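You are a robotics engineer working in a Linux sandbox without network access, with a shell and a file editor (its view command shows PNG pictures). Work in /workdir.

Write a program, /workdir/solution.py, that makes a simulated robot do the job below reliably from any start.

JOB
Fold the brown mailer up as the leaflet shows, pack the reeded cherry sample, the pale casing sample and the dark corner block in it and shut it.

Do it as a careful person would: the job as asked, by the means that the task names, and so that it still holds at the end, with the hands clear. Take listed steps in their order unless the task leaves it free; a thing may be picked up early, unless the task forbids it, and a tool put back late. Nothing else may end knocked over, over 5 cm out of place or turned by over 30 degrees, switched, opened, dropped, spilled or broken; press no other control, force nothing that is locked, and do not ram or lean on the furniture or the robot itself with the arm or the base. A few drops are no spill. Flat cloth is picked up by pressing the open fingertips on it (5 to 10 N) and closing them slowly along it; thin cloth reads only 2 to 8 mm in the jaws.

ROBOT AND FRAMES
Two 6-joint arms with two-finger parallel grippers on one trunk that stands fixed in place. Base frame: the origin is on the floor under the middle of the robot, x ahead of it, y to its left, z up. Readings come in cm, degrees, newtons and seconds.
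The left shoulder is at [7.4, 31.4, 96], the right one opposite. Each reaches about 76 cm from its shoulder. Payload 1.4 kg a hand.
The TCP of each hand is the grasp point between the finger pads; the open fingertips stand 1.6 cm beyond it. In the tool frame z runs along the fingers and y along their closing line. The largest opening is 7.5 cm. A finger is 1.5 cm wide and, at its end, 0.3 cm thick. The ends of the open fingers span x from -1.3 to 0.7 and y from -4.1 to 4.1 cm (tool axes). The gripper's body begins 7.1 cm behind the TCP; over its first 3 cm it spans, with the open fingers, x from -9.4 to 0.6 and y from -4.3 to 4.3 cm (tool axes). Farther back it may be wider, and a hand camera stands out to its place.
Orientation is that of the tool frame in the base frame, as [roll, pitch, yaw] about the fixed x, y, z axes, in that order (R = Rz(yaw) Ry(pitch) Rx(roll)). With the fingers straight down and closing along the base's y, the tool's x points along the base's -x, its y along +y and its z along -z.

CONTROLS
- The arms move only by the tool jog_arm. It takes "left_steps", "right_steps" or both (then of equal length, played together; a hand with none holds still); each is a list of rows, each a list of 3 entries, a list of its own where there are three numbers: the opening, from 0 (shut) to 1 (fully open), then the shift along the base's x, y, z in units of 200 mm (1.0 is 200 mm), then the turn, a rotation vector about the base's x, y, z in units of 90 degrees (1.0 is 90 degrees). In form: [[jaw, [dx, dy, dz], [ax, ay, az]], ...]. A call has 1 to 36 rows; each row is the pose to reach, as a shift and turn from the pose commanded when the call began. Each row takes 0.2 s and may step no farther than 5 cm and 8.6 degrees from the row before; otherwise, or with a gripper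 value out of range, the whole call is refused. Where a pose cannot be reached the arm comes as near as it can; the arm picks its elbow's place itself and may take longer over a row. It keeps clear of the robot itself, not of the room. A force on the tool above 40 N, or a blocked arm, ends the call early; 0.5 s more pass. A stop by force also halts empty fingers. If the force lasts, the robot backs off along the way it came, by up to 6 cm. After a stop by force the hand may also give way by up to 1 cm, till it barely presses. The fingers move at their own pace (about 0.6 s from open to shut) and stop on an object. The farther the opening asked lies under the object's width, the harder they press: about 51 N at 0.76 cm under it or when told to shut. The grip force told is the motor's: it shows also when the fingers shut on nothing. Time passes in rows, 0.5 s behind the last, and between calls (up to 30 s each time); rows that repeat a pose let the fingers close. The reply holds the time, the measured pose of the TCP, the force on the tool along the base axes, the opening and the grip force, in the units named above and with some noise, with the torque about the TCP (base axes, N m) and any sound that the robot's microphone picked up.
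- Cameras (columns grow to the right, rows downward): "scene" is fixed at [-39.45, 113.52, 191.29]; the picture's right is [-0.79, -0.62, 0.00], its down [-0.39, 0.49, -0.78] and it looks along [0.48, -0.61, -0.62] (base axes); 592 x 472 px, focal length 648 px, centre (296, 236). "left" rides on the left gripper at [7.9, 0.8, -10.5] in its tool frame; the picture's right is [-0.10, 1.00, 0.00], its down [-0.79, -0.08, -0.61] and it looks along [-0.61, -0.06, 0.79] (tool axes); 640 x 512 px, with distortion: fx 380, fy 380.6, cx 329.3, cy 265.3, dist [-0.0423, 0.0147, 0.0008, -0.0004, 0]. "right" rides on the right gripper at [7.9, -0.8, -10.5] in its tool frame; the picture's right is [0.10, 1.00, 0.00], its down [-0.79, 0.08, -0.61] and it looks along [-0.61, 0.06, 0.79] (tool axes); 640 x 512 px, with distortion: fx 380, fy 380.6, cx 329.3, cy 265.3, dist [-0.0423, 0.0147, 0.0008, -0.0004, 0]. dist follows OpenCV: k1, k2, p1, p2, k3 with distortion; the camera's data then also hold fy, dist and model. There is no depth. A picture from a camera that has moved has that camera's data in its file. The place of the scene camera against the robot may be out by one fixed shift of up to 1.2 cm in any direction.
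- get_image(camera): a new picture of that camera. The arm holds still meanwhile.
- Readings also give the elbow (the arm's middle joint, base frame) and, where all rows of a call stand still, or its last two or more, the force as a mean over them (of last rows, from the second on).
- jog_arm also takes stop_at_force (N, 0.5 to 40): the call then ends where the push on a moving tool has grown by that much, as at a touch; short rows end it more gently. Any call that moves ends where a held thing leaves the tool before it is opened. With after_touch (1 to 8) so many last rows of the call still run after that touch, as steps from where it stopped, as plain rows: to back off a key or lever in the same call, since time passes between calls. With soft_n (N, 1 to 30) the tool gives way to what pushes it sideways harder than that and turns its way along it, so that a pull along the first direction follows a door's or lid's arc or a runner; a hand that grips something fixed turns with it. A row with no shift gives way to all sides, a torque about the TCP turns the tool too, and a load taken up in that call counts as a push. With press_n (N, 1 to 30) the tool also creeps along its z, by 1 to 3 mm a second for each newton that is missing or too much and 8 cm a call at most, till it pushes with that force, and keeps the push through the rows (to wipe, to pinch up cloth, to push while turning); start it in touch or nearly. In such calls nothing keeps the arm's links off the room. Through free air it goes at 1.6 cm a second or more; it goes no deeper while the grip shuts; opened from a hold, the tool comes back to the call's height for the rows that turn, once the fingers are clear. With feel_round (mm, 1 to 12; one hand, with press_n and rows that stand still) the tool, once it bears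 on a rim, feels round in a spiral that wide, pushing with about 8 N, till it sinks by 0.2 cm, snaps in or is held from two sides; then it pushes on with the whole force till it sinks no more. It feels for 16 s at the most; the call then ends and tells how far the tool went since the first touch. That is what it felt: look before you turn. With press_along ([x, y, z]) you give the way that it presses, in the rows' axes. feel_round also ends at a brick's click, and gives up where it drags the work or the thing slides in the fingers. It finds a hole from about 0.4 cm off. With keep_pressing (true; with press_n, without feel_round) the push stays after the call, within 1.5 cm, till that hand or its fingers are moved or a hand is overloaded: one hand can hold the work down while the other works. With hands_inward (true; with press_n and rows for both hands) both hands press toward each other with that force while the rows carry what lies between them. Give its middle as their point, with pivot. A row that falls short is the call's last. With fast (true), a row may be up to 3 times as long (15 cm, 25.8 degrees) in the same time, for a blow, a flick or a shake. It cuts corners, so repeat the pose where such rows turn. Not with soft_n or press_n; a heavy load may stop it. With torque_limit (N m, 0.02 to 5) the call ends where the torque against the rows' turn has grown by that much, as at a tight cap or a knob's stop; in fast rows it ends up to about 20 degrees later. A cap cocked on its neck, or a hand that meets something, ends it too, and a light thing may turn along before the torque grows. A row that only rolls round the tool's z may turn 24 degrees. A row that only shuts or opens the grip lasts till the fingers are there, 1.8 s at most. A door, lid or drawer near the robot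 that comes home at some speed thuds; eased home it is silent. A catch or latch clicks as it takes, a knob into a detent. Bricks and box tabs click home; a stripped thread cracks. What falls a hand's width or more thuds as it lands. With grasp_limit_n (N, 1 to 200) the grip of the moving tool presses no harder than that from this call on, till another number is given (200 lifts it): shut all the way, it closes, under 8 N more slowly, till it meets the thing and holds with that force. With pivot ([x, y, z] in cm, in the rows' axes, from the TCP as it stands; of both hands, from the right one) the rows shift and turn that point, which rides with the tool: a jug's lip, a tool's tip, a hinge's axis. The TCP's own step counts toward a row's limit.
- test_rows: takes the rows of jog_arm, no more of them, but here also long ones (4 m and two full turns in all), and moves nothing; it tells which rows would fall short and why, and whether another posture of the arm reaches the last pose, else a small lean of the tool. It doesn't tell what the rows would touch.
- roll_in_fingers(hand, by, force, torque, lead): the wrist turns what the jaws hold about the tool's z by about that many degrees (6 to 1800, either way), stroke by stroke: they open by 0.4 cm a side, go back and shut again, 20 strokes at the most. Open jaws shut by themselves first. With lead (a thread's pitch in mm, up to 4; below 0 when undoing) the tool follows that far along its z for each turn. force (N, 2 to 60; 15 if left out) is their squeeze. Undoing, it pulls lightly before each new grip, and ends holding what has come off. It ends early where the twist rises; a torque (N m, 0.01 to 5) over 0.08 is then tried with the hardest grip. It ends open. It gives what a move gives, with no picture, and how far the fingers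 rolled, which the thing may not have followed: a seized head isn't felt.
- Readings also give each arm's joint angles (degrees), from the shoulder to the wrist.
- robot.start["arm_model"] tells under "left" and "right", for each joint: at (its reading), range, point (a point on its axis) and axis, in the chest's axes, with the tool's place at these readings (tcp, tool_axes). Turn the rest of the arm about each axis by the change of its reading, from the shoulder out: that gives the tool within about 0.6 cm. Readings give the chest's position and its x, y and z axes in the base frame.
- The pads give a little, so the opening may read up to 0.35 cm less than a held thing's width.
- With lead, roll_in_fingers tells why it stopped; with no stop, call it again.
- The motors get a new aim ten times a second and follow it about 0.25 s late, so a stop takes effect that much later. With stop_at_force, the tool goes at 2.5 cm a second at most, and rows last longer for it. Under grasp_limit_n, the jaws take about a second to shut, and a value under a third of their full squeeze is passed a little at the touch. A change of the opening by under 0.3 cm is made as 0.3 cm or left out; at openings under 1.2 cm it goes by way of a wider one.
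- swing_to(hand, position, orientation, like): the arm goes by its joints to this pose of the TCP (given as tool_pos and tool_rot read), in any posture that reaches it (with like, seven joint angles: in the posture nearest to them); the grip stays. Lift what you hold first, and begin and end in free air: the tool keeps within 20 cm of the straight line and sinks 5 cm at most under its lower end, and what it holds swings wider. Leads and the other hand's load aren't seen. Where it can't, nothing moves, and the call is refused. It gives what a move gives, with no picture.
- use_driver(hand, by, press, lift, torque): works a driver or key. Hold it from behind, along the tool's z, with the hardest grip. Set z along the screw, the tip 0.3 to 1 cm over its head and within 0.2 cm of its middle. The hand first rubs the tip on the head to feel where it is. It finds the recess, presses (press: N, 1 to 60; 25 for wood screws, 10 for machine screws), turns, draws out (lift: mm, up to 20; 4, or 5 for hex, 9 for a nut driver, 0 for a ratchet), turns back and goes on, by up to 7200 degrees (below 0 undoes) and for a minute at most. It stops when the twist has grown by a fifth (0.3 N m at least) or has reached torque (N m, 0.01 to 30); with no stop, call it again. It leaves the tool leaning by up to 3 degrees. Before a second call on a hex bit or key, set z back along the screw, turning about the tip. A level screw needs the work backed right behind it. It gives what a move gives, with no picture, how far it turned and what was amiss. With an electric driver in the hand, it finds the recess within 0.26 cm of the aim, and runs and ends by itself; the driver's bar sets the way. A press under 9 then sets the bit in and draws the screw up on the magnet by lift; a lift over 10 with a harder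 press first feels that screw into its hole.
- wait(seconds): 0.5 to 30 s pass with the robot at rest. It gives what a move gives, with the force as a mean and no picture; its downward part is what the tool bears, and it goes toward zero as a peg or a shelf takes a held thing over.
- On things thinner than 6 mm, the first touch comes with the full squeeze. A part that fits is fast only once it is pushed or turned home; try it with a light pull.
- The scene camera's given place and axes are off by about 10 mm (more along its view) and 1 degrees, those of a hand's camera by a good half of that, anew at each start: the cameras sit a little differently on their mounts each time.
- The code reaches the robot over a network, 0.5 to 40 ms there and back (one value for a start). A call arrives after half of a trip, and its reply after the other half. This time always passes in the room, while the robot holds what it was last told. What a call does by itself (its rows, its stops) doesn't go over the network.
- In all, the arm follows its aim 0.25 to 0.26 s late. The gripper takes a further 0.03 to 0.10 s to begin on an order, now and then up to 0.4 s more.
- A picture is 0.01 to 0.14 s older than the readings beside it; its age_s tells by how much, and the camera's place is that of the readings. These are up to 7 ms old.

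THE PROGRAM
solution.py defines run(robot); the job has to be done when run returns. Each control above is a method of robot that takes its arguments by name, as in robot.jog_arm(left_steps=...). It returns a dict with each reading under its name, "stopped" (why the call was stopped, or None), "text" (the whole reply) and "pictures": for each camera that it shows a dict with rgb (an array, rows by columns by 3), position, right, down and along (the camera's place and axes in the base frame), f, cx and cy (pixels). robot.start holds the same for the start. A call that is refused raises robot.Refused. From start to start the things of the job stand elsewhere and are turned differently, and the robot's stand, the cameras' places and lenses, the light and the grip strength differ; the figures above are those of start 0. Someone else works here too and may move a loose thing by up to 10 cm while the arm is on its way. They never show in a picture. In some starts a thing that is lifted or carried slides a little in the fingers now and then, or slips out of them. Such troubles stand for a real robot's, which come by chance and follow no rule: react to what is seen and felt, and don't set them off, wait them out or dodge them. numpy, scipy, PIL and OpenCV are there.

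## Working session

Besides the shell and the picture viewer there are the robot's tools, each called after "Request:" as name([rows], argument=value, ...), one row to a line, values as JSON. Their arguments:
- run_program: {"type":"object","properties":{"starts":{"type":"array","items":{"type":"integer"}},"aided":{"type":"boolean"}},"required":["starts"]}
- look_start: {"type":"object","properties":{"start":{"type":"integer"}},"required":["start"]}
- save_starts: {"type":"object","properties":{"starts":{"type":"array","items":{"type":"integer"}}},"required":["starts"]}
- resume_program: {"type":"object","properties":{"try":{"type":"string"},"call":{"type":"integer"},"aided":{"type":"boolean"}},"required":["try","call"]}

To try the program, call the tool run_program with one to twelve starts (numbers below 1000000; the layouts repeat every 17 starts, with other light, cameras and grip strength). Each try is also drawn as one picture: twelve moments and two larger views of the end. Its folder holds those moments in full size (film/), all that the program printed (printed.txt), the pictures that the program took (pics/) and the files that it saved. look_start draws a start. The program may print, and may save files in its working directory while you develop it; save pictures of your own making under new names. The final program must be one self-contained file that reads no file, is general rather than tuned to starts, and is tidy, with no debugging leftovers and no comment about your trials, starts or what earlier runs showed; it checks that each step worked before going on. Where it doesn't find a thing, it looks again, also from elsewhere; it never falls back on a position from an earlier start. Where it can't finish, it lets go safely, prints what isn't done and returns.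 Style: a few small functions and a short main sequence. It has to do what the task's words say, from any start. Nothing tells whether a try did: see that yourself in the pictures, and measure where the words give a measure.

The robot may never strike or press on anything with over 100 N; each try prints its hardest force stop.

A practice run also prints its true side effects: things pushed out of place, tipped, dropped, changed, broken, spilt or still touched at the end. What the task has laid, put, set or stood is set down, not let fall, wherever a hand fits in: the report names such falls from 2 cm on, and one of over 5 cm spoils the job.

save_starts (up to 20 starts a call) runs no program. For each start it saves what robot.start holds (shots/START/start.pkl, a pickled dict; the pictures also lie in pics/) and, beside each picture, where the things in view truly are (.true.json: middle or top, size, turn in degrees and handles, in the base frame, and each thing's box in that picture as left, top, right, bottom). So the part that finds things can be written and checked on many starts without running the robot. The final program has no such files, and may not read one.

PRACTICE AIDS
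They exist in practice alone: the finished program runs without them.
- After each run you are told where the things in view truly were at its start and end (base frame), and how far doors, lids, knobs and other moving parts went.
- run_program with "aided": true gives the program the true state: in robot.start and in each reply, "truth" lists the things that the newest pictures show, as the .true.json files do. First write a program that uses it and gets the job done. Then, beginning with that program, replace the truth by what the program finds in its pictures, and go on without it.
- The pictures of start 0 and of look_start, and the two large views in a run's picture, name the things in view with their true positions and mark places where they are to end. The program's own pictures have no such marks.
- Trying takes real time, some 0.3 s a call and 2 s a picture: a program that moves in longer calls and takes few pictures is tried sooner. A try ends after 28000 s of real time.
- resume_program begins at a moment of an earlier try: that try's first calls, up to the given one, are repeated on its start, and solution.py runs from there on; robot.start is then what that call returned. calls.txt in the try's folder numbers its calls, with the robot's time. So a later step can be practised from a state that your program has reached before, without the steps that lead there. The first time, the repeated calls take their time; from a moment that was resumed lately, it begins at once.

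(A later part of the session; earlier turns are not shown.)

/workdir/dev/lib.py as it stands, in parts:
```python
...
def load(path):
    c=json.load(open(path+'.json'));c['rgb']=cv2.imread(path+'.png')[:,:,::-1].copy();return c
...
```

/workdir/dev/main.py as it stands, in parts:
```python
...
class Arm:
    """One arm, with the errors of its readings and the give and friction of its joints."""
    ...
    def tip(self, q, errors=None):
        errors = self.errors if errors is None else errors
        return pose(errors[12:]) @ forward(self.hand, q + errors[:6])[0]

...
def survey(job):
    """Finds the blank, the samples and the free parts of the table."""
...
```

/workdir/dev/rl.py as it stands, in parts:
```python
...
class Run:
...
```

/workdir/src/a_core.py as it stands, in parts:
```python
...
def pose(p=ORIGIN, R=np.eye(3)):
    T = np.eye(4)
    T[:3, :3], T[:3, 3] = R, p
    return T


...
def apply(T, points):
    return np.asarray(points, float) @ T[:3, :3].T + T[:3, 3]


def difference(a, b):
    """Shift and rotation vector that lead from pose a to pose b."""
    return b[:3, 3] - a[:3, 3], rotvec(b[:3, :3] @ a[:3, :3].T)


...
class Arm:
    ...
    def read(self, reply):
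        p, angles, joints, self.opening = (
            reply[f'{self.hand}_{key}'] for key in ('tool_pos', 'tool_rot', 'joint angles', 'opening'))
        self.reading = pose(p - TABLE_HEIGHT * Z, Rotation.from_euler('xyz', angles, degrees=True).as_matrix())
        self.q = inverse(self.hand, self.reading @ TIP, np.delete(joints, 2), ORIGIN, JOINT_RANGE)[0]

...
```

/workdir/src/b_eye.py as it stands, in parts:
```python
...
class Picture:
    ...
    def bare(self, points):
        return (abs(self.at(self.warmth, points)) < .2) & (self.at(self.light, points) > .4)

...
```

Request:
run_program(starts=[16,14,6], aided=true)

```text
start 16: the program ran to its end; ended at 49 s after 38 calls; force stops 0; side effects: sample reeded is still touched; picture: runs/086_start16/film.png
truly, at the start (base frame, cm): brown mailer middle [41.6, -4.5, 74.1], turned -86.0 degrees; reeded cherry sample middle [33.2, 26.8, 74.9], turned 104.0 degrees; brown mailer inside top [42.0, -4.5, 74.3], turned -86.0 degrees; pale casing sample middle [57.8, 17.8, 74.9], turned -105.0 degrees; dark corner block middle [48.6, -40.5, 74.9], turned -137.0 degrees; brown mailer right front ear middle [33.8, -17.1, 74.1], turned to -0.0 degrees (shut 90.0, open 0.0); brown mailer right outer wall middle [42.5, -17.5, 74.1], turned to -0.0 degrees (shut 90.0, open 0.0); brown mailer right wall top middle [42.8, -20.9, 74.1], turned to 0.0 degrees (shut 90.0, open 0.0); brown mailer right inner wall middle [43.1, -24.4, 74.1], turned to 0.0 degrees (shut 90.0, open 0.0); brown mailer front wall middle [32.8, -5.2, 74.1], turned to 0.0 degrees (shut 90.0, open 0.0); brown mailer right back ear middle [51.1, -15.8, 74.1], turned to 0.0 degrees (shut 90.0, open 0.0); brown mailer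 left front ear middle [32.0, 6.8, 74.1], turned to -0.0 degrees (shut 90.0, open 0.0); brown mailer left inner wall middle [40.1, 15.4, 74.1], turned to 0.0 degrees (shut 90.0, open 0.0); brown mailer left wall top middle [40.3, 11.9, 74.1], turned to 0.0 degrees (shut 90.0, open 0.0); brown mailer left outer wall middle [40.6, 8.5, 74.1], turned to -0.0 degrees (shut 90.0, open 0.0); brown mailer back wall middle [50.4, -3.8, 74.1], turned to -0.0 degrees (shut 90.0, open 0.0)
truly, at the end (base frame, cm): brown mailer middle [41.6, -4.5, 74.1], turned -86.0 degrees; reeded cherry sample middle [33.2, 27.0, 78.0], turned 104.0 degrees; brown mailer inside top [42.0, -4.5, 74.3], turned -86.0 degrees; pale casing sample middle [57.8, 17.8, 74.9], turned -105.0 degrees; dark corner block middle [48.6, -40.5, 74.9], turned -137.0 degrees; brown mailer left inner wall middle [40.1, 15.4, 74.1], turned to 0.0 degrees (shut 90.0, open 0.0); brown mailer left wall top middle [40.3, 11.9, 74.1], turned to 0.0 degrees (shut 90.0, open 0.0); brown mailer left outer wall middle [40.6, 8.5, 74.1], turned to -0.0 degrees (shut 90.0, open 0.0); brown mailer left front ear middle [32.0, 6.8, 74.1], turned to -0.0 degrees (shut 90.0, open 0.0); brown mailer left back ear middle [49.3, 8.1, 74.1], turned to 0.0 degrees (shut 90.0, open 0.0); brown mailer right inner wall middle [43.1, -24.4, 74.1], turned to 0.0 degrees (shut 90.0, open 0.0); brown mailer left lid wing middle [58.2, 7.8, 74.1], turned to 0.0 degrees (shut 90.0, open 0.0); brown mailer right front ear middle [33.8, -17.1, 74.1], turned to -0.0 degrees (shut 90.0, open 0.0); brown mailer right wall top middle [42.8, -20.9, 74.1], turned to 0.0 degrees (shut 90.0, open 0.0); brown mailer front wall middle [32.8, -5.2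, 74.1], turned to 0.0 degrees (shut 90.0, open 0.0); brown mailer right outer wall middle [42.5, -17.5, 74.1], turned to -0.0 degrees (shut 90.0, open 0.0)
truly, parts that move: brown mailer right front ear turns from 90 (shut) to 0 (open) degrees: -0 at the start, -0 to -0 on the way, -0 at the end; brown mailer right outer wall turns from 90 (shut) to 0 (open) degrees: -0 at the start, -0 to -0 on the way, -0 at the end; brown mailer right wall top turns from 90 (shut) to 0 (open) degrees: 0 at the start, 0 to 0 on the way, 0 at the end; brown mailer right inner wall turns from 90 (shut) to 0 (open) degrees: 0 at the start, 0 to 0 on the way, 0 at the end; brown mailer front wall turns from 90 (shut) to 0 (open) degrees: 0 at the start, 0 to 0 on the way, 0 at the end; brown mailer right back ear turns from 90 (shut) to 0 (open) degrees: 0 at the start, 0 to 0 on the way, 0 at the end; brown mailer left front ear turns from 90 (shut) to 0 (open) degrees: -0 at the start, -0 to -0 on the way, -0 at the end; brown mailer left inner wall turns from 90 (shut) to 0 (open) degrees: 0 at the start, 0 to 0 on the way, 0 at the end
survey 30; FAIL 38 Trouble('there is no room to put the reeded cherry sample aside')
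real 54 sim 49

start 14: the program ran to its end; ended at 135 s after 100 calls; force stops 0; side effects: none; picture: runs/086_start14/film.png
truly, at the start (base frame, cm): brown mailer middle [40.9, -12.5, 74.1], turned -105.0 degrees; reeded cherry sample middle [34.1, 15.5, 74.9], turned -37.0 degrees; brown mailer inside top [41.3, -12.6, 74.3], turned -105.0 degrees; pale casing sample middle [63.3, 12.5, 74.9], turned 7.0 degrees; dark corner block middle [49.8, -37.9, 74.9], turned 119.0 degrees; brown mailer left front ear middle [35.7, 1.4, 74.1], turned to -0.0 degrees (shut 90.0, open 0.0); brown mailer right front ear middle [29.4, -21.8, 74.1], turned to -0.0 degrees (shut 90.0, open 0.0); brown mailer left wall top middle [45.2, 3.5, 74.1], turned to 0.0 degrees (shut 90.0, open 0.0); brown mailer left inner wall middle [46.1, 6.8, 74.1], turned to 0.0 degrees (shut 90.0, open 0.0); brown mailer right outer wall middle [37.5, -25.0, 74.1], turned to -0.0 degrees (shut 90.0, open 0.0); brown mailer left outer wall middle [44.3, 0.1, 74.1], turned to -0.0 degrees (shut 90.0, open 0.0); brown mailer right wall top middle [36.6, -28.4, 74.1], turned to 0.0 degrees (shut 90.0, open 0.0); brown mailer right inner wall middle [35.7, -31.7, 74.1], turned to 0.0 degrees (shut 90.0, open 0.0); brown mailer front wall middle [32.5, -10.2, 74.1], turned to 0.0 degrees (shut 90.0, open 0.0); brown mailer right back ear middle [46.2, -26.3, 74.1], turned to 0.0 degrees (shut 90.0, open 0.0); brown mailer back wall middle [49.4, -14.8, 74.1], turned to -0.0 degrees (shut 90.0, open 0.0)
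truly, at the end (base frame, cm): brown mailer middle [40.9, -12.5, 74.1], turned -105.0 degrees; reeded cherry sample middle [56.8, 45.1, 74.9], turned -79.0 degrees; brown mailer inside top [41.3, -12.6, 74.3], turned -105.0 degrees; pale casing sample middle [63.3, 12.5, 74.9], turned 7.0 degrees; dark corner block middle [46.4, -46.4, 74.9], turned 80.0 degrees; brown mailer left inner wall middle [46.1, 6.8, 74.1], turned to 0.0 degrees (shut 90.0, open 0.0); brown mailer left wall top middle [45.2, 3.5, 74.1], turned to 0.0 degrees (shut 90.0, open 0.0); brown mailer left back ear middle [52.4, -3.1, 74.1], turned to 0.0 degrees (shut 90.0, open 0.0); brown mailer left outer wall middle [44.3, 0.1, 74.1], turned to -0.0 degrees (shut 90.0, open 0.0); brown mailer left lid wing middle [60.7, -6.4, 74.1], turned to 0.0 degrees (shut 90.0, open 0.0); brown mailer right inner wall middle [35.7, -31.7, 74.1], turned to 0.0 degrees (shut 90.0, open 0.0); brown mailer right wall top middle [36.6, -28.4, 74.1], turned to 0.0 degrees (shut 90.0, open 0.0); brown mailer right outer wall middle [37.5, -25.0, 74.1], turned to -0.0 degrees (shut 90.0, open 0.0); brown mailer right front ear middle [29.4, -21.8, 74.1], turned to -0.0 degrees (shut 90.0, open 0.0); brown mailer left front ear middle [35.7, 1.4, 74.1], turned to -0.0 degrees (shut 90.0, open 0.0); brown mailer right back ear middle [46.2, -26.3, 74.1], turned to 0.0 degrees (shut 90.0, open 0.0)
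truly, parts that move: brown mailer left front ear turns from 90 (shut) to 0 (open) degrees: -0 at the start, -0 to -0 on the way, -0 at the end; brown mailer right front ear turns from 90 (shut) to 0 (open) degrees: -0 at the start, -0 to -0 on the way, -0 at the end; brown mailer left wall top turns from 90 (shut) to 0 (open) degrees: 0 at the start, 0 to 0 on the way, 0 at the end; brown mailer left inner wall turns from 90 (shut) to 0 (open) degrees: 0 at the start, 0 to 0 on the way, 0 at the end; brown mailer right outer wall turns from 90 (shut) to 0 (open) degrees: -0 at the start, -0 to -0 on the way, -0 at the end; brown mailer left outer wall turns from 90 (shut) to 0 (open) degrees: -0 at the start, -0 to -0 on the way, -0 at the end; brown mailer right wall top turns from 90 (shut) to 0 (open) degrees: 0 at the start, 0 to 0 on the way, 0 at the end; brown mailer right inner wall turns from 90 (shut) to 0 (open) degrees: 0 at the start, 0 to 0 on the way, 0 at the end
survey 30; FAIL 100 Trouble('the pale casing sample could not be put aside')
real 130 sim 135

start 6: the program ran to its end; ended at 148 s after 113 calls; force stops 0; side effects: none; picture: runs/086_start6/film.png
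truly, at the start (base frame, cm): brown mailer middle [34.3, -20.4, 74.1], turned -116.0 degrees; reeded cherry sample middle [32.5, 3.9, 74.9], turned -111.0 degrees; brown mailer inside top [34.7, -20.6, 74.3], turned -116.0 degrees; pale casing sample middle [48.5, 20.6, 74.9], turned -34.0 degrees; dark corner block middle [30.6, -58.8, 74.9], turned -52.0 degrees; brown mailer right outer wall middle [28.7, -32.1, 74.1], turned to -0.0 degrees (shut 90.0, open 0.0); brown mailer right front ear middle [21.3, -27.4, 74.1], turned to -0.0 degrees (shut 90.0, open 0.0); brown mailer right wall top middle [27.2, -35.2, 74.1], turned to 0.0 degrees (shut 90.0, open 0.0); brown mailer right inner wall middle [25.7, -38.3, 74.1], turned to 0.0 degrees (shut 90.0, open 0.0); brown mailer front wall middle [26.4, -16.6, 74.1], turned to 0.0 degrees (shut 90.0, open 0.0); brown mailer right back ear middle [36.9, -34.9, 74.1], turned to 0.0 degrees (shut 90.0, open 0.0); brown mailer back wall middle [42.3, -24.2, 74.1], turned to -0.0 degrees (shut 90.0, open 0.0); brown mailer right lid wing middle [45.3, -37.9, 74.1], turned to 0.0 degrees (shut 90.0, open 0.0); brown mailer lid middle [50.1, -27.9, 74.1], turned to -0.0 degrees (shut 90.0, open 0.0); brown mailer left front ear middle [31.7, -5.8, 74.1], turned to -0.0 degrees (shut 90.0, open 0.0); brown mailer left outer wall middle [40.0, -8.7, 74.1], turned to -0.0 degrees (shut 90.0, open 0.0)
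truly, at the end (base frame, cm): brown mailer middle [34.3, -20.4, 74.1], turned -116.0 degrees; reeded cherry sample middle [56.5, 36.7, 74.9], turned -82.0 degrees; brown mailer inside top [34.7, -20.6, 74.3], turned -116.0 degrees; pale casing sample middle [60.6, 27.6, 74.9], turned -92.0 degrees; dark corner block middle [30.6, -58.8, 74.9], turned -52.0 degrees; brown mailer right inner wall middle [25.7, -38.3, 74.1], turned to 0.0 degrees (shut 90.0, open 0.0); brown mailer right wall top middle [27.2, -35.2, 74.1], turned to 0.0 degrees (shut 90.0, open 0.0); brown mailer right outer wall middle [28.7, -32.1, 74.1], turned to -0.0 degrees (shut 90.0, open 0.0); brown mailer right back ear middle [36.9, -34.9, 74.1], turned to 0.0 degrees (shut 90.0, open 0.0); brown mailer right front ear middle [21.3, -27.4, 74.1], turned to -0.0 degrees (shut 90.0, open 0.0); brown mailer right lid wing middle [45.3, -37.9, 74.1], turned to 0.0 degrees (shut 90.0, open 0.0); brown mailer back wall middle [42.3, -24.2, 74.1], turned to -0.0 degrees (shut 90.0, open 0.0); brown mailer left front ear middle [31.7, -5.8, 74.1], turned to -0.0 degrees (shut 90.0, open 0.0); brown mailer front wall middle [26.4, -16.6, 74.1], turned to 0.0 degrees (shut 90.0, open 0.0); brown mailer left inner wall middle [43.0, -2.4, 74.1], turned to 0.0 degrees (shut 90.0, open 0.0); brown mailer lid middle [50.1, -27.9, 74.1], turned to -0.0 degrees (shut 90.0, open 0.0)
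truly, parts that move: brown mailer right outer wall turns from 90 (shut) to 0 (open) degrees: -0 at the start, -0 to -0 on the way, -0 at the end; brown mailer right front ear turns from 90 (shut) to 0 (open) degrees: -0 at the start, -0 to -0 on the way, -0 at the end; brown mailer right wall top turns from 90 (shut) to 0 (open) degrees: 0 at the start, 0 to 0 on the way, 0 at the end; brown mailer right inner wall turns from 90 (shut) to 0 (open) degrees: 0 at the start, 0 to 0 on the way, 0 at the end; brown mailer front wall turns from 90 (shut) to 0 (open) degrees: 0 at the start, 0 to 0 on the way, 0 at the end; brown mailer right back ear turns from 90 (shut) to 0 (open) degrees: 0 at the start, 0 to 0 on the way, 0 at the end; brown mailer back wall turns from 90 (shut) to 0 (open) degrees: -0 at the start, -0 to -0 on the way, -0 at the end; brown mailer right lid wing turns from 90 (shut) to 0 (open) degrees: 0 at the start, 0 to 0 on the way, 0 at the end
survey 30; FAIL 113 Trouble('the pale casing sample could not be put aside')
real 144 sim 148
```

```bash
cd /workdir && for s in 16 14 6; do grep -v "^ \|Trace\|^main" runs/086_start$s/log.txt | cut -c1-170 | tail -14 | head -13; echo; done; cat > tmp/t4.py <<'E'
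import sys;sys.path.insert(0,'/workdir/dev')
from rl import *
ims=[]
for s in(16,14,6):
    job,n,tr=pickle.load(open(f'runs/086_start{s}/survey.pkl','rb'))
    ims.append(cv2.resize(job.bare.astype(np.uint8)*255,None,fx=4,fy=4,interpolation=0).T[::-1,::-1])
cv2.imwrite('tmp/m.png',np.vstack(ims))
E
python tmp/t4.py
```

```text
#30 t38 cal True [97. 97. 90. 19. 98. 97. 96. 88. 93. 92. 95. 96. 94. 81.] tips 13 est[39.4 -4.5  0. ] y-85.3  box[41.6, -4.5, 74.1] y-86 t0
#30 t38     left [-0.1  1.1 -0.3  5.7  0.5  1.5  0.5  0.2 -0.6 -1.  -0.1 -0.4  0.1  0.1 -0.5]
#30 t38     right [-0.1  1.   0.5  3.3 -1.4 -2.5  0.1 -0.1  0.4 -1.1 -0.5 -0.1 -0.1 -0.1  0.2]
#30 t38 samples ['dark [ 46.8 -40.5] e[-1.8 -0. ] 2', 'pale [55.5 18.2] e[-2.3  0.4] 0', 'reeded [30.8 27.2] e[-2.4  0.4] 0']
#30 t38 STEP survey real 42
#32 t42 samples ['pale [55.5 17.9] e[-2.3  0.1] 0', 'reeded [31.  27.1] e[-2.2  0.3] 0']
#34 t43 samples ['reeded [30.9 27.2] e[-2.3  0.4] -0']
#38 t49 pick_up reeded cherry sample ('left', (0, 0))
#38 t49   trouble in parking_place there is no room to put the reeded cherry sample aside


#79 t108 samples ['pale [62.4 13.2] e[-0.9  0.7] -1']
#81 t109 samples ['pale [62.5 13.2] e[-0.8  0.7] -1']
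#84 t116 pull_closer left None
#84 t116 pick_up pale casing sample None
#86 t117 samples ['pale [62.4 13.3] e[-0.9  0.8] -1']
#88 t118 samples ['pale [62.5 13.4] e[-0.8  0.9] -1']
#91 t125 pull_closer left None
#91 t125 pick_up pale casing sample None
#93 t126 samples ['pale [62.4 13.3] e[-0.9  0.8] -0']
#95 t127 samples ['pale [62.4 13.3] e[-0.9  0.8] -0']
#98 t134 pull_closer left None
#98 t134 pick_up pale casing sample None
#100 t135 samples ['pale [62.5 13.5] e[-0.8  1. ] -1']

#78 t103 samples []
#82 t109 pick_up pale casing sample None
#84 t112 samples ['reeded [56.7 36.3] e[ 0.2 -0.4] 0', 'pale [46.9 23.1] e[0.1 0.4] -1']
#86 t113 samples ['reeded [56.9 36.4] e[ 0.4 -0.3] 0', 'pale [47.1 23.1] e[0.3 0.4] 0']
#88 t116 samples []
#95 t125 pick_up pale casing sample None
#97 t128 samples ['reeded [56.7 36.3] e[ 0.2 -0.4] -1', 'pale [46.4 23.5] e[0.1 0.4] -1']
#99 t129 samples ['reeded [56.9 36.5] e[ 0.4 -0.2] 0', 'pale [46.5 23.6] e[0.2 0.5] 0']
#101 t132 samples ['pale [46.1 23. ] e[-0.2 -0.1] -1', 'reeded [56.5 35.3] e[-0.  -1.4] -1']
#105 t137 pick_up pale casing sample ('left', (25, 0))
#105 t137 parking_place pale casing sample Sample(place=array([61, 28]), heading=np.float64(-2.0825652797308845))
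#111 t145 samples []
#113 t148 samples ['reeded [57.3 35.6] e[ 0.8 -1.1] -1', 'pale [60.8 26.6] e[ 0.2 -1. ] 2']
```

View /workdir/tmp/m.png

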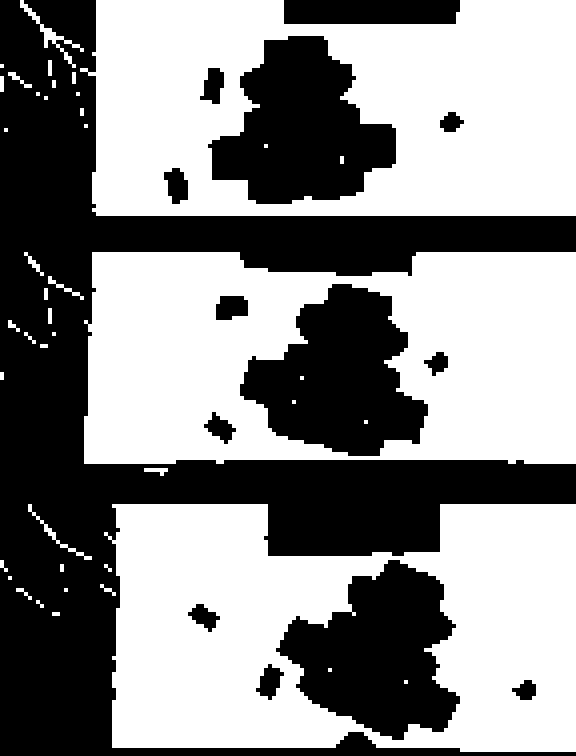

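```bash
cd /workdir && cat > dev/jl.py <<'E'
"""jl.py RUN:START hand lo hi : calls with tip, miss, force, opening"""
from rl import *
R=Run(sys.argv[1]);h=sys.argv[2];start=pickle.load(open('/workdir/shots/16/start.pkl','rb'));a=Arm(h,start)
for e in R.log:
    r=e['r']
    if int(sys.argv[3])<=e['n']<=int(sys.argv[4]) and h+'_tool_pos' in r and (h+'_steps' in e['kw'] or e['name']=='wait' or len(sys.argv)>5):
        G,pt,push,a.errors=e['goal'][h];a.read(r);T=a.tip(a.q);d=difference(G@pose(pt),T@pose(pt))
        print(e['n'],f"t{r['t']:.0f}",len(e['kw'].get(h+'_steps',[])),apply(T,pt),'e',d[0],d[1].round().astype(int),'F',np.round(r[h+'_force']).astype(int),'o',r[h+'_opening'],round(r[h+'_grip_force']),'q',a.q.round().astype(int),r.get('stopped') or '',r.get('heard') or '')
E
python dev/jl.py 86:6 left 60 106 | cut -c1-130; grep -n "pick_up\|pull" runs/086_start6/log.txt | cut -c1-100; python dev/jl.py 86:14 left 80 85 | cut -c1-130;python dev/rl.py 3 .7 86:6 76-78 88
```

```text
60 t79 4 [47.7 20.6  0.4] e [-0.  0.  0.] [0 0 0] F [ 0 -1  1] o 7.5 0 q [ 17  43  95  35 114  70]  
61 t81 6 [48.1 20.3  0.8] e [ 0.3 -0.2  0.5] [ 0 -1  0] F [0 0 2] o 3.04 0 q [ 17  43  95  35 114  70]  
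62 t83 7 [47.6 20.6  9.8] e [-0.1  0.  -0.2] [0 0 0] F [ 3 -2 -2] o 7.48 0 q [ 17  34  88  52 114  70]  
63 t86 11 [43.9 21.8 13.9] e [-0.1  0.1 -0.1] [0 0 0] F [-8  1 -2] o 7.48 0 q [12 39 71 74 91  2]  
65 t87 1 [43.8 22.7 13.7] e [-0.1 -0.  -0.3] [0 0 0] F [ 2 -2  1] o 7.48 0 q [11 38 72 73 91  2]  
67 t90 10 [44.9 18.6  9. ] e [-0.2  0.2 -0.1] [0 0 0] F [-3  2  0] o 7.48 0 q [ 21  31  94  50 115  74]  
69 t91 3 [47.2 21.2  3.6] e [-0.1  0.   0.1] [0 0 0] F [-2  0  1] o 7.48 0 q [ 16  38  96  39 114  68]  
70 t93 4 [47.2 21.2  0.4] e [-0.1  0.1  0. ] [0 0 0] F [-2  1  2] o 7.48 0 q [ 16  42  98  33 114  68]  
71 t95 6 [47.8 21.   0.7] e [ 0.6 -0.1  0.4] [ 0 -1  0] F [-1  0  1] o 3.01 0 q [ 16  42  97  33 114  68]  
72 t96 7 [47.1 21.2  9.9] e [-0.2  0.1 -0.1] [0 0 0] F [-2  1 -3] o 7.48 0 q [ 16  32  90  50 114  68]  
73 t99 10 [43.4 22.3 14. ] e [-0.2  0.1 -0. ] [0 0 0] F [-8  1 -1] o 7.48 0 q [12 37 73 73 91  2]  
75 t100 1 [43.4 23.1 13.8] e [-0.1 -0.1 -0.2] [0 0 0] F [ 4 -1  1] o 7.48 0 q [11 36 74 72 91  2]  
77 t103 10 [44.7 18.9  9.1] e [0. 0. 0.] [0 0 0] F [0 1 1] o 7.48 0 q [ 20  29  96  48 114  72]  
79 t104 3 [47.1 22.3  3.5] e [-0.2  0.1 -0. ] [0 0 0] F [-4  1  1] o 7.48 0 q [ 15  37  98  37 114  66]  
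80 t106 4 [47.2 22.3  0.4] e [-0.1  0.   0. ] [0 0 0] F [ 0 -2  3] o 7.48 0 q [ 15  41  99  31 114  66]  
81 t108 6 [47.6 22.2  0.6] e [ 0.3 -0.1  0.3] [ 0 -1  0] F [-1  0  1] o 3.0 0 q [ 15  41  98  32 113  66]  
82 t109 7 [47.2 22.3  9.9] e [-0.1  0.1 -0.1] [0 0 0] F [ 0  0 -3] o 7.5 0 q [ 15  31  91  49 113  67]  
83 t112 10 [43.4 23.4 14. ] e [-0.2  0.1 -0. ] [0 0 0] F [-6  1 -2] o 7.5 0 q [10 37 74 72 91  2]  
85 t113 1 [42.9 23.8 13.7] e [-0.1  0.  -0.3] [0 0 0] F [ 3 -2  0] o 7.5 0 q [10 35 77 70 91  2]  
87 t116 10 [44.3 19.6  9.1] e [ 0.   0.1 -0. ] [0 0 0] F [-2  2  2] o 7.5 0 q [ 20  28  98  48 114  73]  
89 t117 3 [47.  22.7  3.7] e [ 0.2 -0.1  0.2] [ 0 -1  0] F [-4  0  1] o 7.5 0 q [ 14  36  99  36 114  67]  
90 t118 2 [46.7 22.9  3.4] e [-0.2  0.1 -0.1] [0 0 0] F [ 2 -1  1] o 7.5 0 q [ 14  37  99  37 114  67]  
91 t120 4 [46.5 22.8  0.1] e [-0.3 -0.  -0.3] [0 0 0] F [0 0 1] o 7.5 0 q [ 14  41 101  31 113  67]  
92 t120 2 [46.6 22.9  0.2] e [-0.2  0.  -0.2] [0 0 0] F [ 2 -1 -1] o 7.5 0 q [ 14  41 101  31 113  67]  
93 t121 2 [46.8 22.7  0.4] e [-0.  -0.2  0. ] [0 0 0] F [-3  2 -1] o 7.5 0 q [ 14  41 100  32 113  67]  
94 t123 6 [47.2 22.8  0.8] e [ 0.4 -0.1  0.5] [ 0 -1  0] F [ 1 -1  0] o 3.01 0 q [ 14  40 100  31 113  67]  
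95 t125 7 [46.8 22.7  9.9] e [-0.  -0.1 -0.1] [0 0 0] F [ 0  0 -3] o 7.5 0 q [ 14  30  93  49 114  67]  
96 t128 10 [43.  23.8 14. ] e [-0.1  0.  -0. ] [0 0 0] F [-9  2 -1] o 7.5 0 q [10 35 76 71 90  2]  
98 t129 1 [42.4 24.1 13.8] e [-0.  -0.  -0.2] [0 0 0] F [ 7 -2  0] o 7.5 0 q [ 9 34 78 70 91  2]  
100 t132 10 [43.8 20.1  9. ] e [-0.   0.1 -0.1] [0 0 0] F [-1  1  0] o 7.5 0 q [ 19  27 100  47 114  72]  
102 t133 3 [45.8 22.8  3.5] e [-0.1 -0.  -0. ] [0 0 0] F [ 1 -1  2] o 7.5 0 q [ 15  35 102  35 114  66]  
103 t134 4 [45.8 22.8  0.3] e [-0.1  0.1 -0.1] [0 0 0] F [1 0 1] o 7.5 0 q [ 15  39 103  30 114  66]  
104 t136 6 [45.7 22.9  0.1] e [-0.3  0.1 -0.2] [0 0 0] F [ 3 -1  1] o 4.27 58 q [ 14  39 104  29 113  66]  
105 t137 2 [45.8 22.7  3.3] e [-0.1 -0.1 -0.2] [0 0 0] F [ 2 -1 -3] o 4.27 58 q [ 15  35 102  35 113  66]  
106 t140 8 [60.3 28.   3.4] e [-0.4  0.  -0.1] [0 0 0] F [-8  0 -1] o 4.27 58 q [ 2 58 61 39 91  2]  
8:#38 t48 pick_up reeded cherry sample ('left', (12, 0))
13:#52 t70 pick_up pale casing sample None
17:#62 t83 pick_up pale casing sample None
21:#72 t96 pick_up pale casing sample None
25:#82 t109 pick_up pale casing sample None
29:#95 t125 pick_up pale casing sample None
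33:#105 t137 pick_up pale casing sample ('left', (25, 0))
80 t109 1 [58.5 14.4 14.1] e [-0.1  0.   0.1] [0 0 0] F [-7  2 -2] o 7.49 0 q [17 50 52 51 89  4]  
82 t111 6 [62.5 13.1  3.2] e [-0.  -0.1  0.2] [0 0 0] F [ 3 -2  1] o 0.0 37 q [17 58 65 22 89  4]  
83 t114 14 [55.3 15.4 -0.5] e [-1.4  0.5 -1.9] [1 3 0] F [ 5 -2 -1] o 0.0 38 q [17 57 70 32 89  4]  
84 t116 6 [56.6 15.1  9.7] e [-0.1  0.2 -0.3] [0 0 0] F [ 0  0 -4] o 0.0 37 q [17 50 61 46 89  4]  
85 t117 2 [58.8 14.3 14.5] e [ 0.2 -0.   0.5] [ 0 -1  0] F [-8  4 -2] o 7.47 0 q [17 50 52 51 89  4]  
3
```

View /workdir/tmp/m.png

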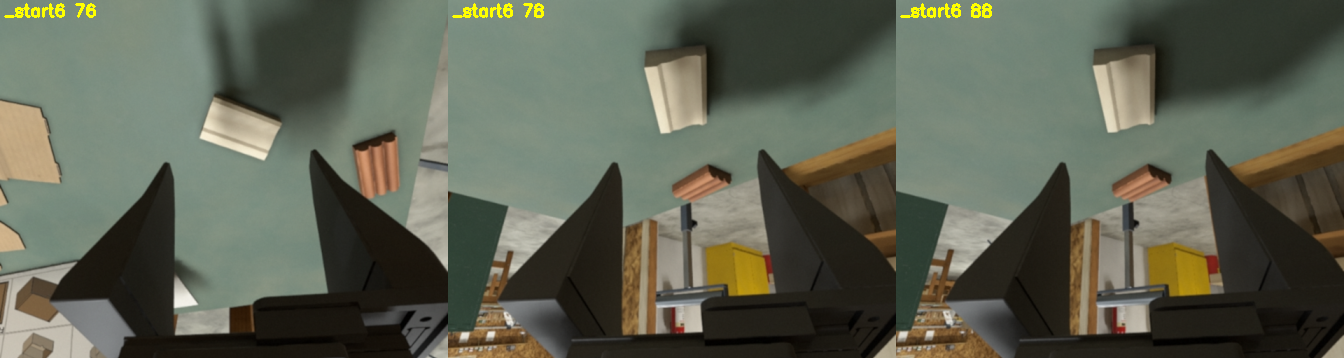

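```bash
cd /workdir; wc -l src/*.py dev/*.py; cat src/a_core.py
```

```text
   343 src/a_core.py
   232 src/b_eye.py
   351 src/c_setup.py
   318 src/d_fold.py
   182 src/e_pack.py
     2 dev/build.py
   135 dev/c2.py
    89 dev/ctl.py
    71 dev/drv.py
    27 dev/dry.py
    38 dev/dry2.py
     8 dev/jl.py
   108 dev/lib.py
  1426 dev/main.py
    20 dev/mont.py
    38 dev/rl.py
   289 dev/steps.py
   289 dev/steps_v1.py
     8 dev/tail.py
    54 dev/vis.py
  4028 total
"""Folds the brown mailer, packs the three wood samples in it and shuts it.

Lengths are in cm, angles in degrees and forces in N. Places are given in the robot's base
frame, but with heights counted from the table top.
"""
import itertools
import re
from collections import namedtuple

import cv2
import numpy as np
from scipy.ndimage import gaussian_filter1d, map_coordinates
from scipy.optimize import least_squares
from scipy.spatial.transform import Rotation

HANDS = ('left', 'right')
SIGN = {'left': 1, 'right': -1}
OTHER = {'left': 'right', 'right': 'left'}
TABLE_HEIGHT = 74  # nominal; the calibration takes up the difference


class Trouble(Exception):
    """A step did not go as it should."""


# ---------------------------------------------------------------- geometry

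X, Y, Z = np.eye(3)
ORIGIN = np.zeros(3)
inv, norm = np.linalg.inv, np.linalg.norm


def vec(*values):
    return np.array(values, float)


def cos(angle):
    return np.cos(np.radians(angle))


def sin(angle):
    return np.sin(np.radians(angle))


def unit(v):
    return v / (norm(v, axis=-1, keepdims=True) + 1e-12)


def wrap(angle, period=360):
    return (angle + period / 2) % period - period / 2


def bearing(v):
    return np.degrees(np.arctan2(v[1], v[0]))


def rot(axis, angle):
    x, y, z = axis
    cross = np.array([[0, -z, y], [z, 0, -x], [-y, x, 0]])
    return np.eye(3) + sin(angle) * cross + (1 - cos(angle)) * cross @ cross


def rotvec(R):
    return Rotation.from_matrix(R).as_rotvec(degrees=True)


def pose(p=ORIGIN, R=np.eye(3)):
    T = np.eye(4)
    T[:3, :3], T[:3, 3] = R, p
    return T


def twist(v):
    """The pose of a shift v[:3] and a rotation vector v[3:]."""
    return pose(v[:3], rot(unit(v[3:]), norm(v[3:])))


def flat_pose(x, y, yaw=0):
    return pose([x, y, 0], rot(Z, yaw))


def spoke(angle):
    """The way a panel points, outward and up, when it is raised by this angle."""
    return vec(cos(angle), 0, sin(angle))


def hinged(point, axis, angle):
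    R = rot(axis, angle)
    return pose(point - R @ point, R)


def apply(T, points):
    return np.asarray(points, float) @ T[:3, :3].T + T[:3, 3]


def difference(a, b):
    """Shift and rotation vector that lead from pose a to pose b."""
    return b[:3, 3] - a[:3, 3], rotvec(b[:3, :3] @ a[:3, :3].T)


def blend(a, b, share):
    shift, turn = difference(a, b)
    return pose(a[:3, 3] + shift * share, rot(unit(turn), norm(turn) * share) @ a[:3, :3])


# ---------------------------------------------------------------- hand poses

# A waypoint: the pose T of a point of the hand (counted from between the fingertips), the force
# that the hand is to exert there, and the gap between the fingers.
Way = namedtuple('Way', 'T point push gap')
FULL_GAP = 7.5


def tool(tilt=0, lean=0, spin=0, yaw=0):
    """Fingers down and the camera on the robot's side; then the camera is spun toward the middle,
    and the top of the hand is leaned toward the robot and tilted outward."""
    down = np.column_stack([-Y, -X, -Z])
    return rot(Y, tilt) @ rot(Z, yaw) @ rot(X, lean) @ rot(Z, -spin) @ down


def pad(gap, x=0):
    """The tip of the outer finger, which with spin -90 is the far one; -pad() is the other."""
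    return vec(x, -gap / 2, 0)


class Side:
    """Makes waypoints in one hand's half of the table, so that a step serves for either hand.

    Its axes are outward, away from the robot and up, squared to the given pose."""

    def __init__(self, hand, centre):
        quarters = round(bearing(centre[:, 0]) / 90) + 1
        self.hand = hand
        self.mirror = np.diag([1, -SIGN[hand], 1, 1])
        self.frame = centre @ pose(R=rot(Z, -90 * quarters) @ np.diag([-SIGN[hand], 1, 1]))

    def __call__(self, p, R, push=ORIGIN, gap=0, point=ORIGIN):
        return Way(self.frame @ pose(p, R) @ self.mirror, self.mirror[:3, :3] @ point,
                   self.frame[:3, :3] @ push, gap)

    def local(self, p):
        return apply(inv(self.frame), p)


# ---------------------------------------------------------------- arms

TIP = pose([0, 0, 1.6])
JOINT_RANGE = vec([-148, -88, 2, -88, 2, -118], [173, 118, 175, 88, 178, 118])
WORK_RANGE = vec([-140, -80, 25, -84, 6, -114], [165, 112, 168, 84, 174, 114])
STIFFNESS = vec(80, 80, 80, 10, 10, 10)  # N m / rad
FRICTION = vec(.2, .75, .45, .35, .35, .35)  # by how much a moving joint trails its aim


def shoulder(hand):
    return vec(6, 30 * SIGN[hand])


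def forward(hand, q):
    """The pose between the fingertips for joint angles q, with each joint's place and axis."""
    s = SIGN[hand]
    points = vec([6, 0, 91.91], [8, 0, 96], [8, 0, 122.4], [32.5, 0, 128.4], [39.9, 0, 132.35],
                 [43.43, 0, 128.4], [58.13, 0, 124]) + [0, 30 * s, -TABLE_HEIGHT]
    T, places, axes = np.eye(4), [], []
    for point, axis, angle in zip(points, (-s * Z, Y, Y, Y, s * Z, -s * X), q - [0, 0, 90, 0, 90, 0]):
        places.append(apply(T, point))
        axes.append(T[:3, :3] @ axis)
        T = T @ hinged(point, axis, angle)
    return T @ pose(points[6], rot(Y, 90)), np.array(places), np.array(axes)


def inverse(hand, goal, q, point, limits):
    """Joint angles near q that bring the hand's point to the goal, and by how much they miss."""
    for _ in range(40):
        T, places, axes = forward(hand, q)
        T = T @ pose(point)
        shift, turn = difference(T, goal)
        miss = np.r_[shift, 5 * np.radians(turn)]
        jacobian = np.vstack([np.cross(axes, T[:3, 3] - places).T, 5 * axes.T])
        for _ in range(3):
            step = np.degrees(np.linalg.solve(jacobian.T @ jacobian + .3 * np.eye(6), jacobian.T @ miss))
            jacobian[:, (q <= limits[0]) & (step < 0) | (q >= limits[1]) & (step > 0)] = 0
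        q = np.clip(q + step / max(1, abs(step).max() / 15), *limits)
        if abs(step).max() < .02:
            break
    return q, norm(miss)


class Arm:
    """One arm, with the errors of its readings and the give and friction of its joints."""

    def __init__(self, hand, start):
        self.hand = hand
        self.errors = np.zeros(15)  # of the joint zeros, the camera mount and the shoulder's place
        self.heading, self.point = np.zeros(6), ORIGIN
        self.read(start)
        self.mount = inv(self.reading @ TIP) @ camera_pose(start['pictures'][hand])
        self.gap = min(self.opening, FULL_GAP)
        self.restart()

    def read(self, reply):
        p, angles, joints, self.opening = (
            reply[f'{self.hand}_{key}'] for key in ('tool_pos', 'tool_rot', 'joint angles', 'opening'))
        self.reading = pose(p - TABLE_HEIGHT * Z, Rotation.from_euler('xyz', angles, degrees=True).as_matrix())
        self.q = inverse(self.hand, self.reading @ TIP, np.delete(joints, 2), ORIGIN, JOINT_RANGE)[0]

    def restart(self):
        """Takes the present posture as the commanded one, as the robot does after a stop."""
        self.sent, self.goal, self.bias, self.push = self.reading, self.q, np.zeros(6), ORIGIN

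    def tip(self, q, errors=None):
        errors = self.errors if errors is None else errors
        return pose(errors[12:]) @ forward(self.hand, q + errors[:6])[0]

    def camera(self, q, errors=None):
        errors = self.errors if errors is None else errors
        return self.tip(q, errors) @ self.mount @ twist(errors[6:12])

    def place(self):
        """Where the point of the last waypoint has got to."""
        return apply(self.tip(self.q), self.point)

    def solve(self, T, point, q=None):
        if q is None:
            q = vec(-SIGN[self.hand] * bearing(T[:2, 3] - shoulder(self.hand)), 40, 90, 45, 90, 0)
        zeros = self.errors[:6]
        q, miss = inverse(self.hand, pose(-self.errors[12:]) @ T, q + zeros, point, WORK_RANGE + zeros)
        return q - zeros, miss

    def reaches(self, way):
        q, miss = self.solve(way.T, way.point)
        return miss < .1 and q[2] > 33

    def row(self, q, motion):
        """The command that brings the joints to q against their friction and the wanted push."""
        self.heading = np.where(abs(motion) > .04, np.sign(motion), self.heading)
        T, places, axes = forward(self.hand, q)
        give = np.degrees(np.cross(axes, apply(T, self.point) - places) @ self.push / 100 / STIFFNESS)
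        aim = np.clip(q + self.bias + self.heading * FRICTION + give, *JOINT_RANGE)
        return forward(self.hand, aim)[0] @ inv(TIP), self.gap

    def plan(self, ways, step, turn):
        rows, before = [], self.q
        for way in ways:
            start, push, gap = self.tip(self.goal) @ pose(way.point), self.push, self.gap
            shift, angle = difference(start, way.T)
            count = int(np.ceil(max(1, norm(shift) / step, norm(angle) / turn, norm(way.push - push) / 3)))
            self.point = way.point
            for share in np.arange(1, count + 1) / count:
                q, miss = self.solve(blend(start, way.T, share), way.point, self.goal)
                if miss > 1.5:
                    raise Trouble(f'the {self.hand} hand does not reach {way.T[:3, 3].round()}')
                self.push, self.gap = push + (way.push - push) * share, gap + (way.gap - gap) * share
                rows.append(self.row(q, q - before))
                self.goal = before = q
        return rows

    def correct(self, tolerance):
        """Rows that aim beyond the goal by part of what is still missing."""
        if norm(difference(self.tip(self.q), self.tip(self.goal))[0]) <= tolerance:
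            return []
        lag = self.goal - self.q
        lag[abs(lag) <= [.04, .04, .06, .1, .12, .3]] = 0
        change, rows = lag * np.where(np.sign(lag) == self.heading, .3, .05), []
        for _ in range(2):
            self.bias = np.clip(self.bias + change, -8, 8)
            rows.append(self.row(self.goal, lag))
        return rows


class Rig:
    """The robot: moves its hands along waypoints and takes pictures."""

    def __init__(self, robot):
        self.robot, self.clicks = robot, 0
        self.arms = {hand: Arm(hand, robot.start) for hand in HANDS}

    def call(self, control, **arguments):
        try:
            reply = getattr(self.robot, control)(**arguments)
        except self.robot.Refused as refusal:
            raise Trouble(f'{control} was refused: {refusal}')
        self.clicks += str(reply.get('heard')).count('click')
        for hand, arm in self.arms.items():
            if f'{hand}_tool_pos' in reply:
                arm.read(reply)
        return reply

    def wait(self, seconds):
        self.call('wait', seconds=seconds)

    def look(self, camera):
        data = self.call('get_image', camera=camera)['pictures'][camera]
        arm = self.arms.get(camera)
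        return Picture(data, arm.camera(arm.q) if arm else camera_pose(data))

    def relax(self, *hands):
        """Forgets the corrections that were made for a load."""
        for hand in hands or HANDS:
            self.arms[hand].bias = np.zeros(6)

    def go(self, hand, *ways, **options):
        self.move({hand: ways}, **options)

    def move(self, paths, step=2.5, turn=7, within=None, tries=4, **options):
        """Moves along the paths; with `within`, closes in on their ends to that distance."""
        try:
            self.play({hand: self.arms[hand].plan(ways, step, turn) for hand, ways in paths.items()}, options)
            for _ in range(tries if within else 0):
                self.play({hand: self.arms[hand].correct(within) for hand in paths}, {})
        except Trouble:
            for hand in paths:
                self.arms[hand].goal, self.arms[hand].push = self.arms[hand].q, ORIGIN
            raise

    def play(self, rows, options):
        """Plays the hands' rows together, split up to the robot's limits."""
        hands = [hand for hand in rows if rows[hand]]
        fine, before = [], [self.arms[hand].sent for hand in hands]
        for i in range(max(map(len, rows.values()))):
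            poses, gaps = zip(*(rows[hand][min(i, len(rows[hand]) - 1)] for hand in hands))
            count = 1 + int(max(max(norm(shift) / 4.8, norm(turn) / 8.3)
                                for shift, turn in map(difference, before, poses)))
            fine += [[(blend(a, b, (k + 1) / count), gap) for a, b, gap in zip(before, poses, gaps)]
                     for k in range(count)]
            before = poses
        for first in range(0, len(fine), 36):
            steps = {}
            for hand, part in zip(hands, zip(*fine[first:first + 36])):
                arm = self.arms[hand]
                changes = [(gap, *difference(arm.sent, T)) for T, gap in part]
                steps[f'{hand}_steps'] = [[float(np.clip(gap / FULL_GAP, 0, 1)), (shift / 20).tolist(),
                                           (turn / 90).tolist()] for gap, shift, turn in changes]
                arm.sent = part[-1][0]
            reply = self.call('jog_arm', **steps, **options)
            stop = reply['stopped'] or next((key for key in reply if 'out of reach' in key), None)
            if stop:
                for hand in hands:
                    self.arms[hand].sent = self.arms[hand].reading
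                if 'held thing left' not in stop:
                    self.relax(*hands)
                    raise Trouble(stop)
                done = first + int(re.search(r'row (\d+)', stop).group(1)) - 1
                return self.play(dict(zip(hands, zip(*fine[done:]))), options)
```

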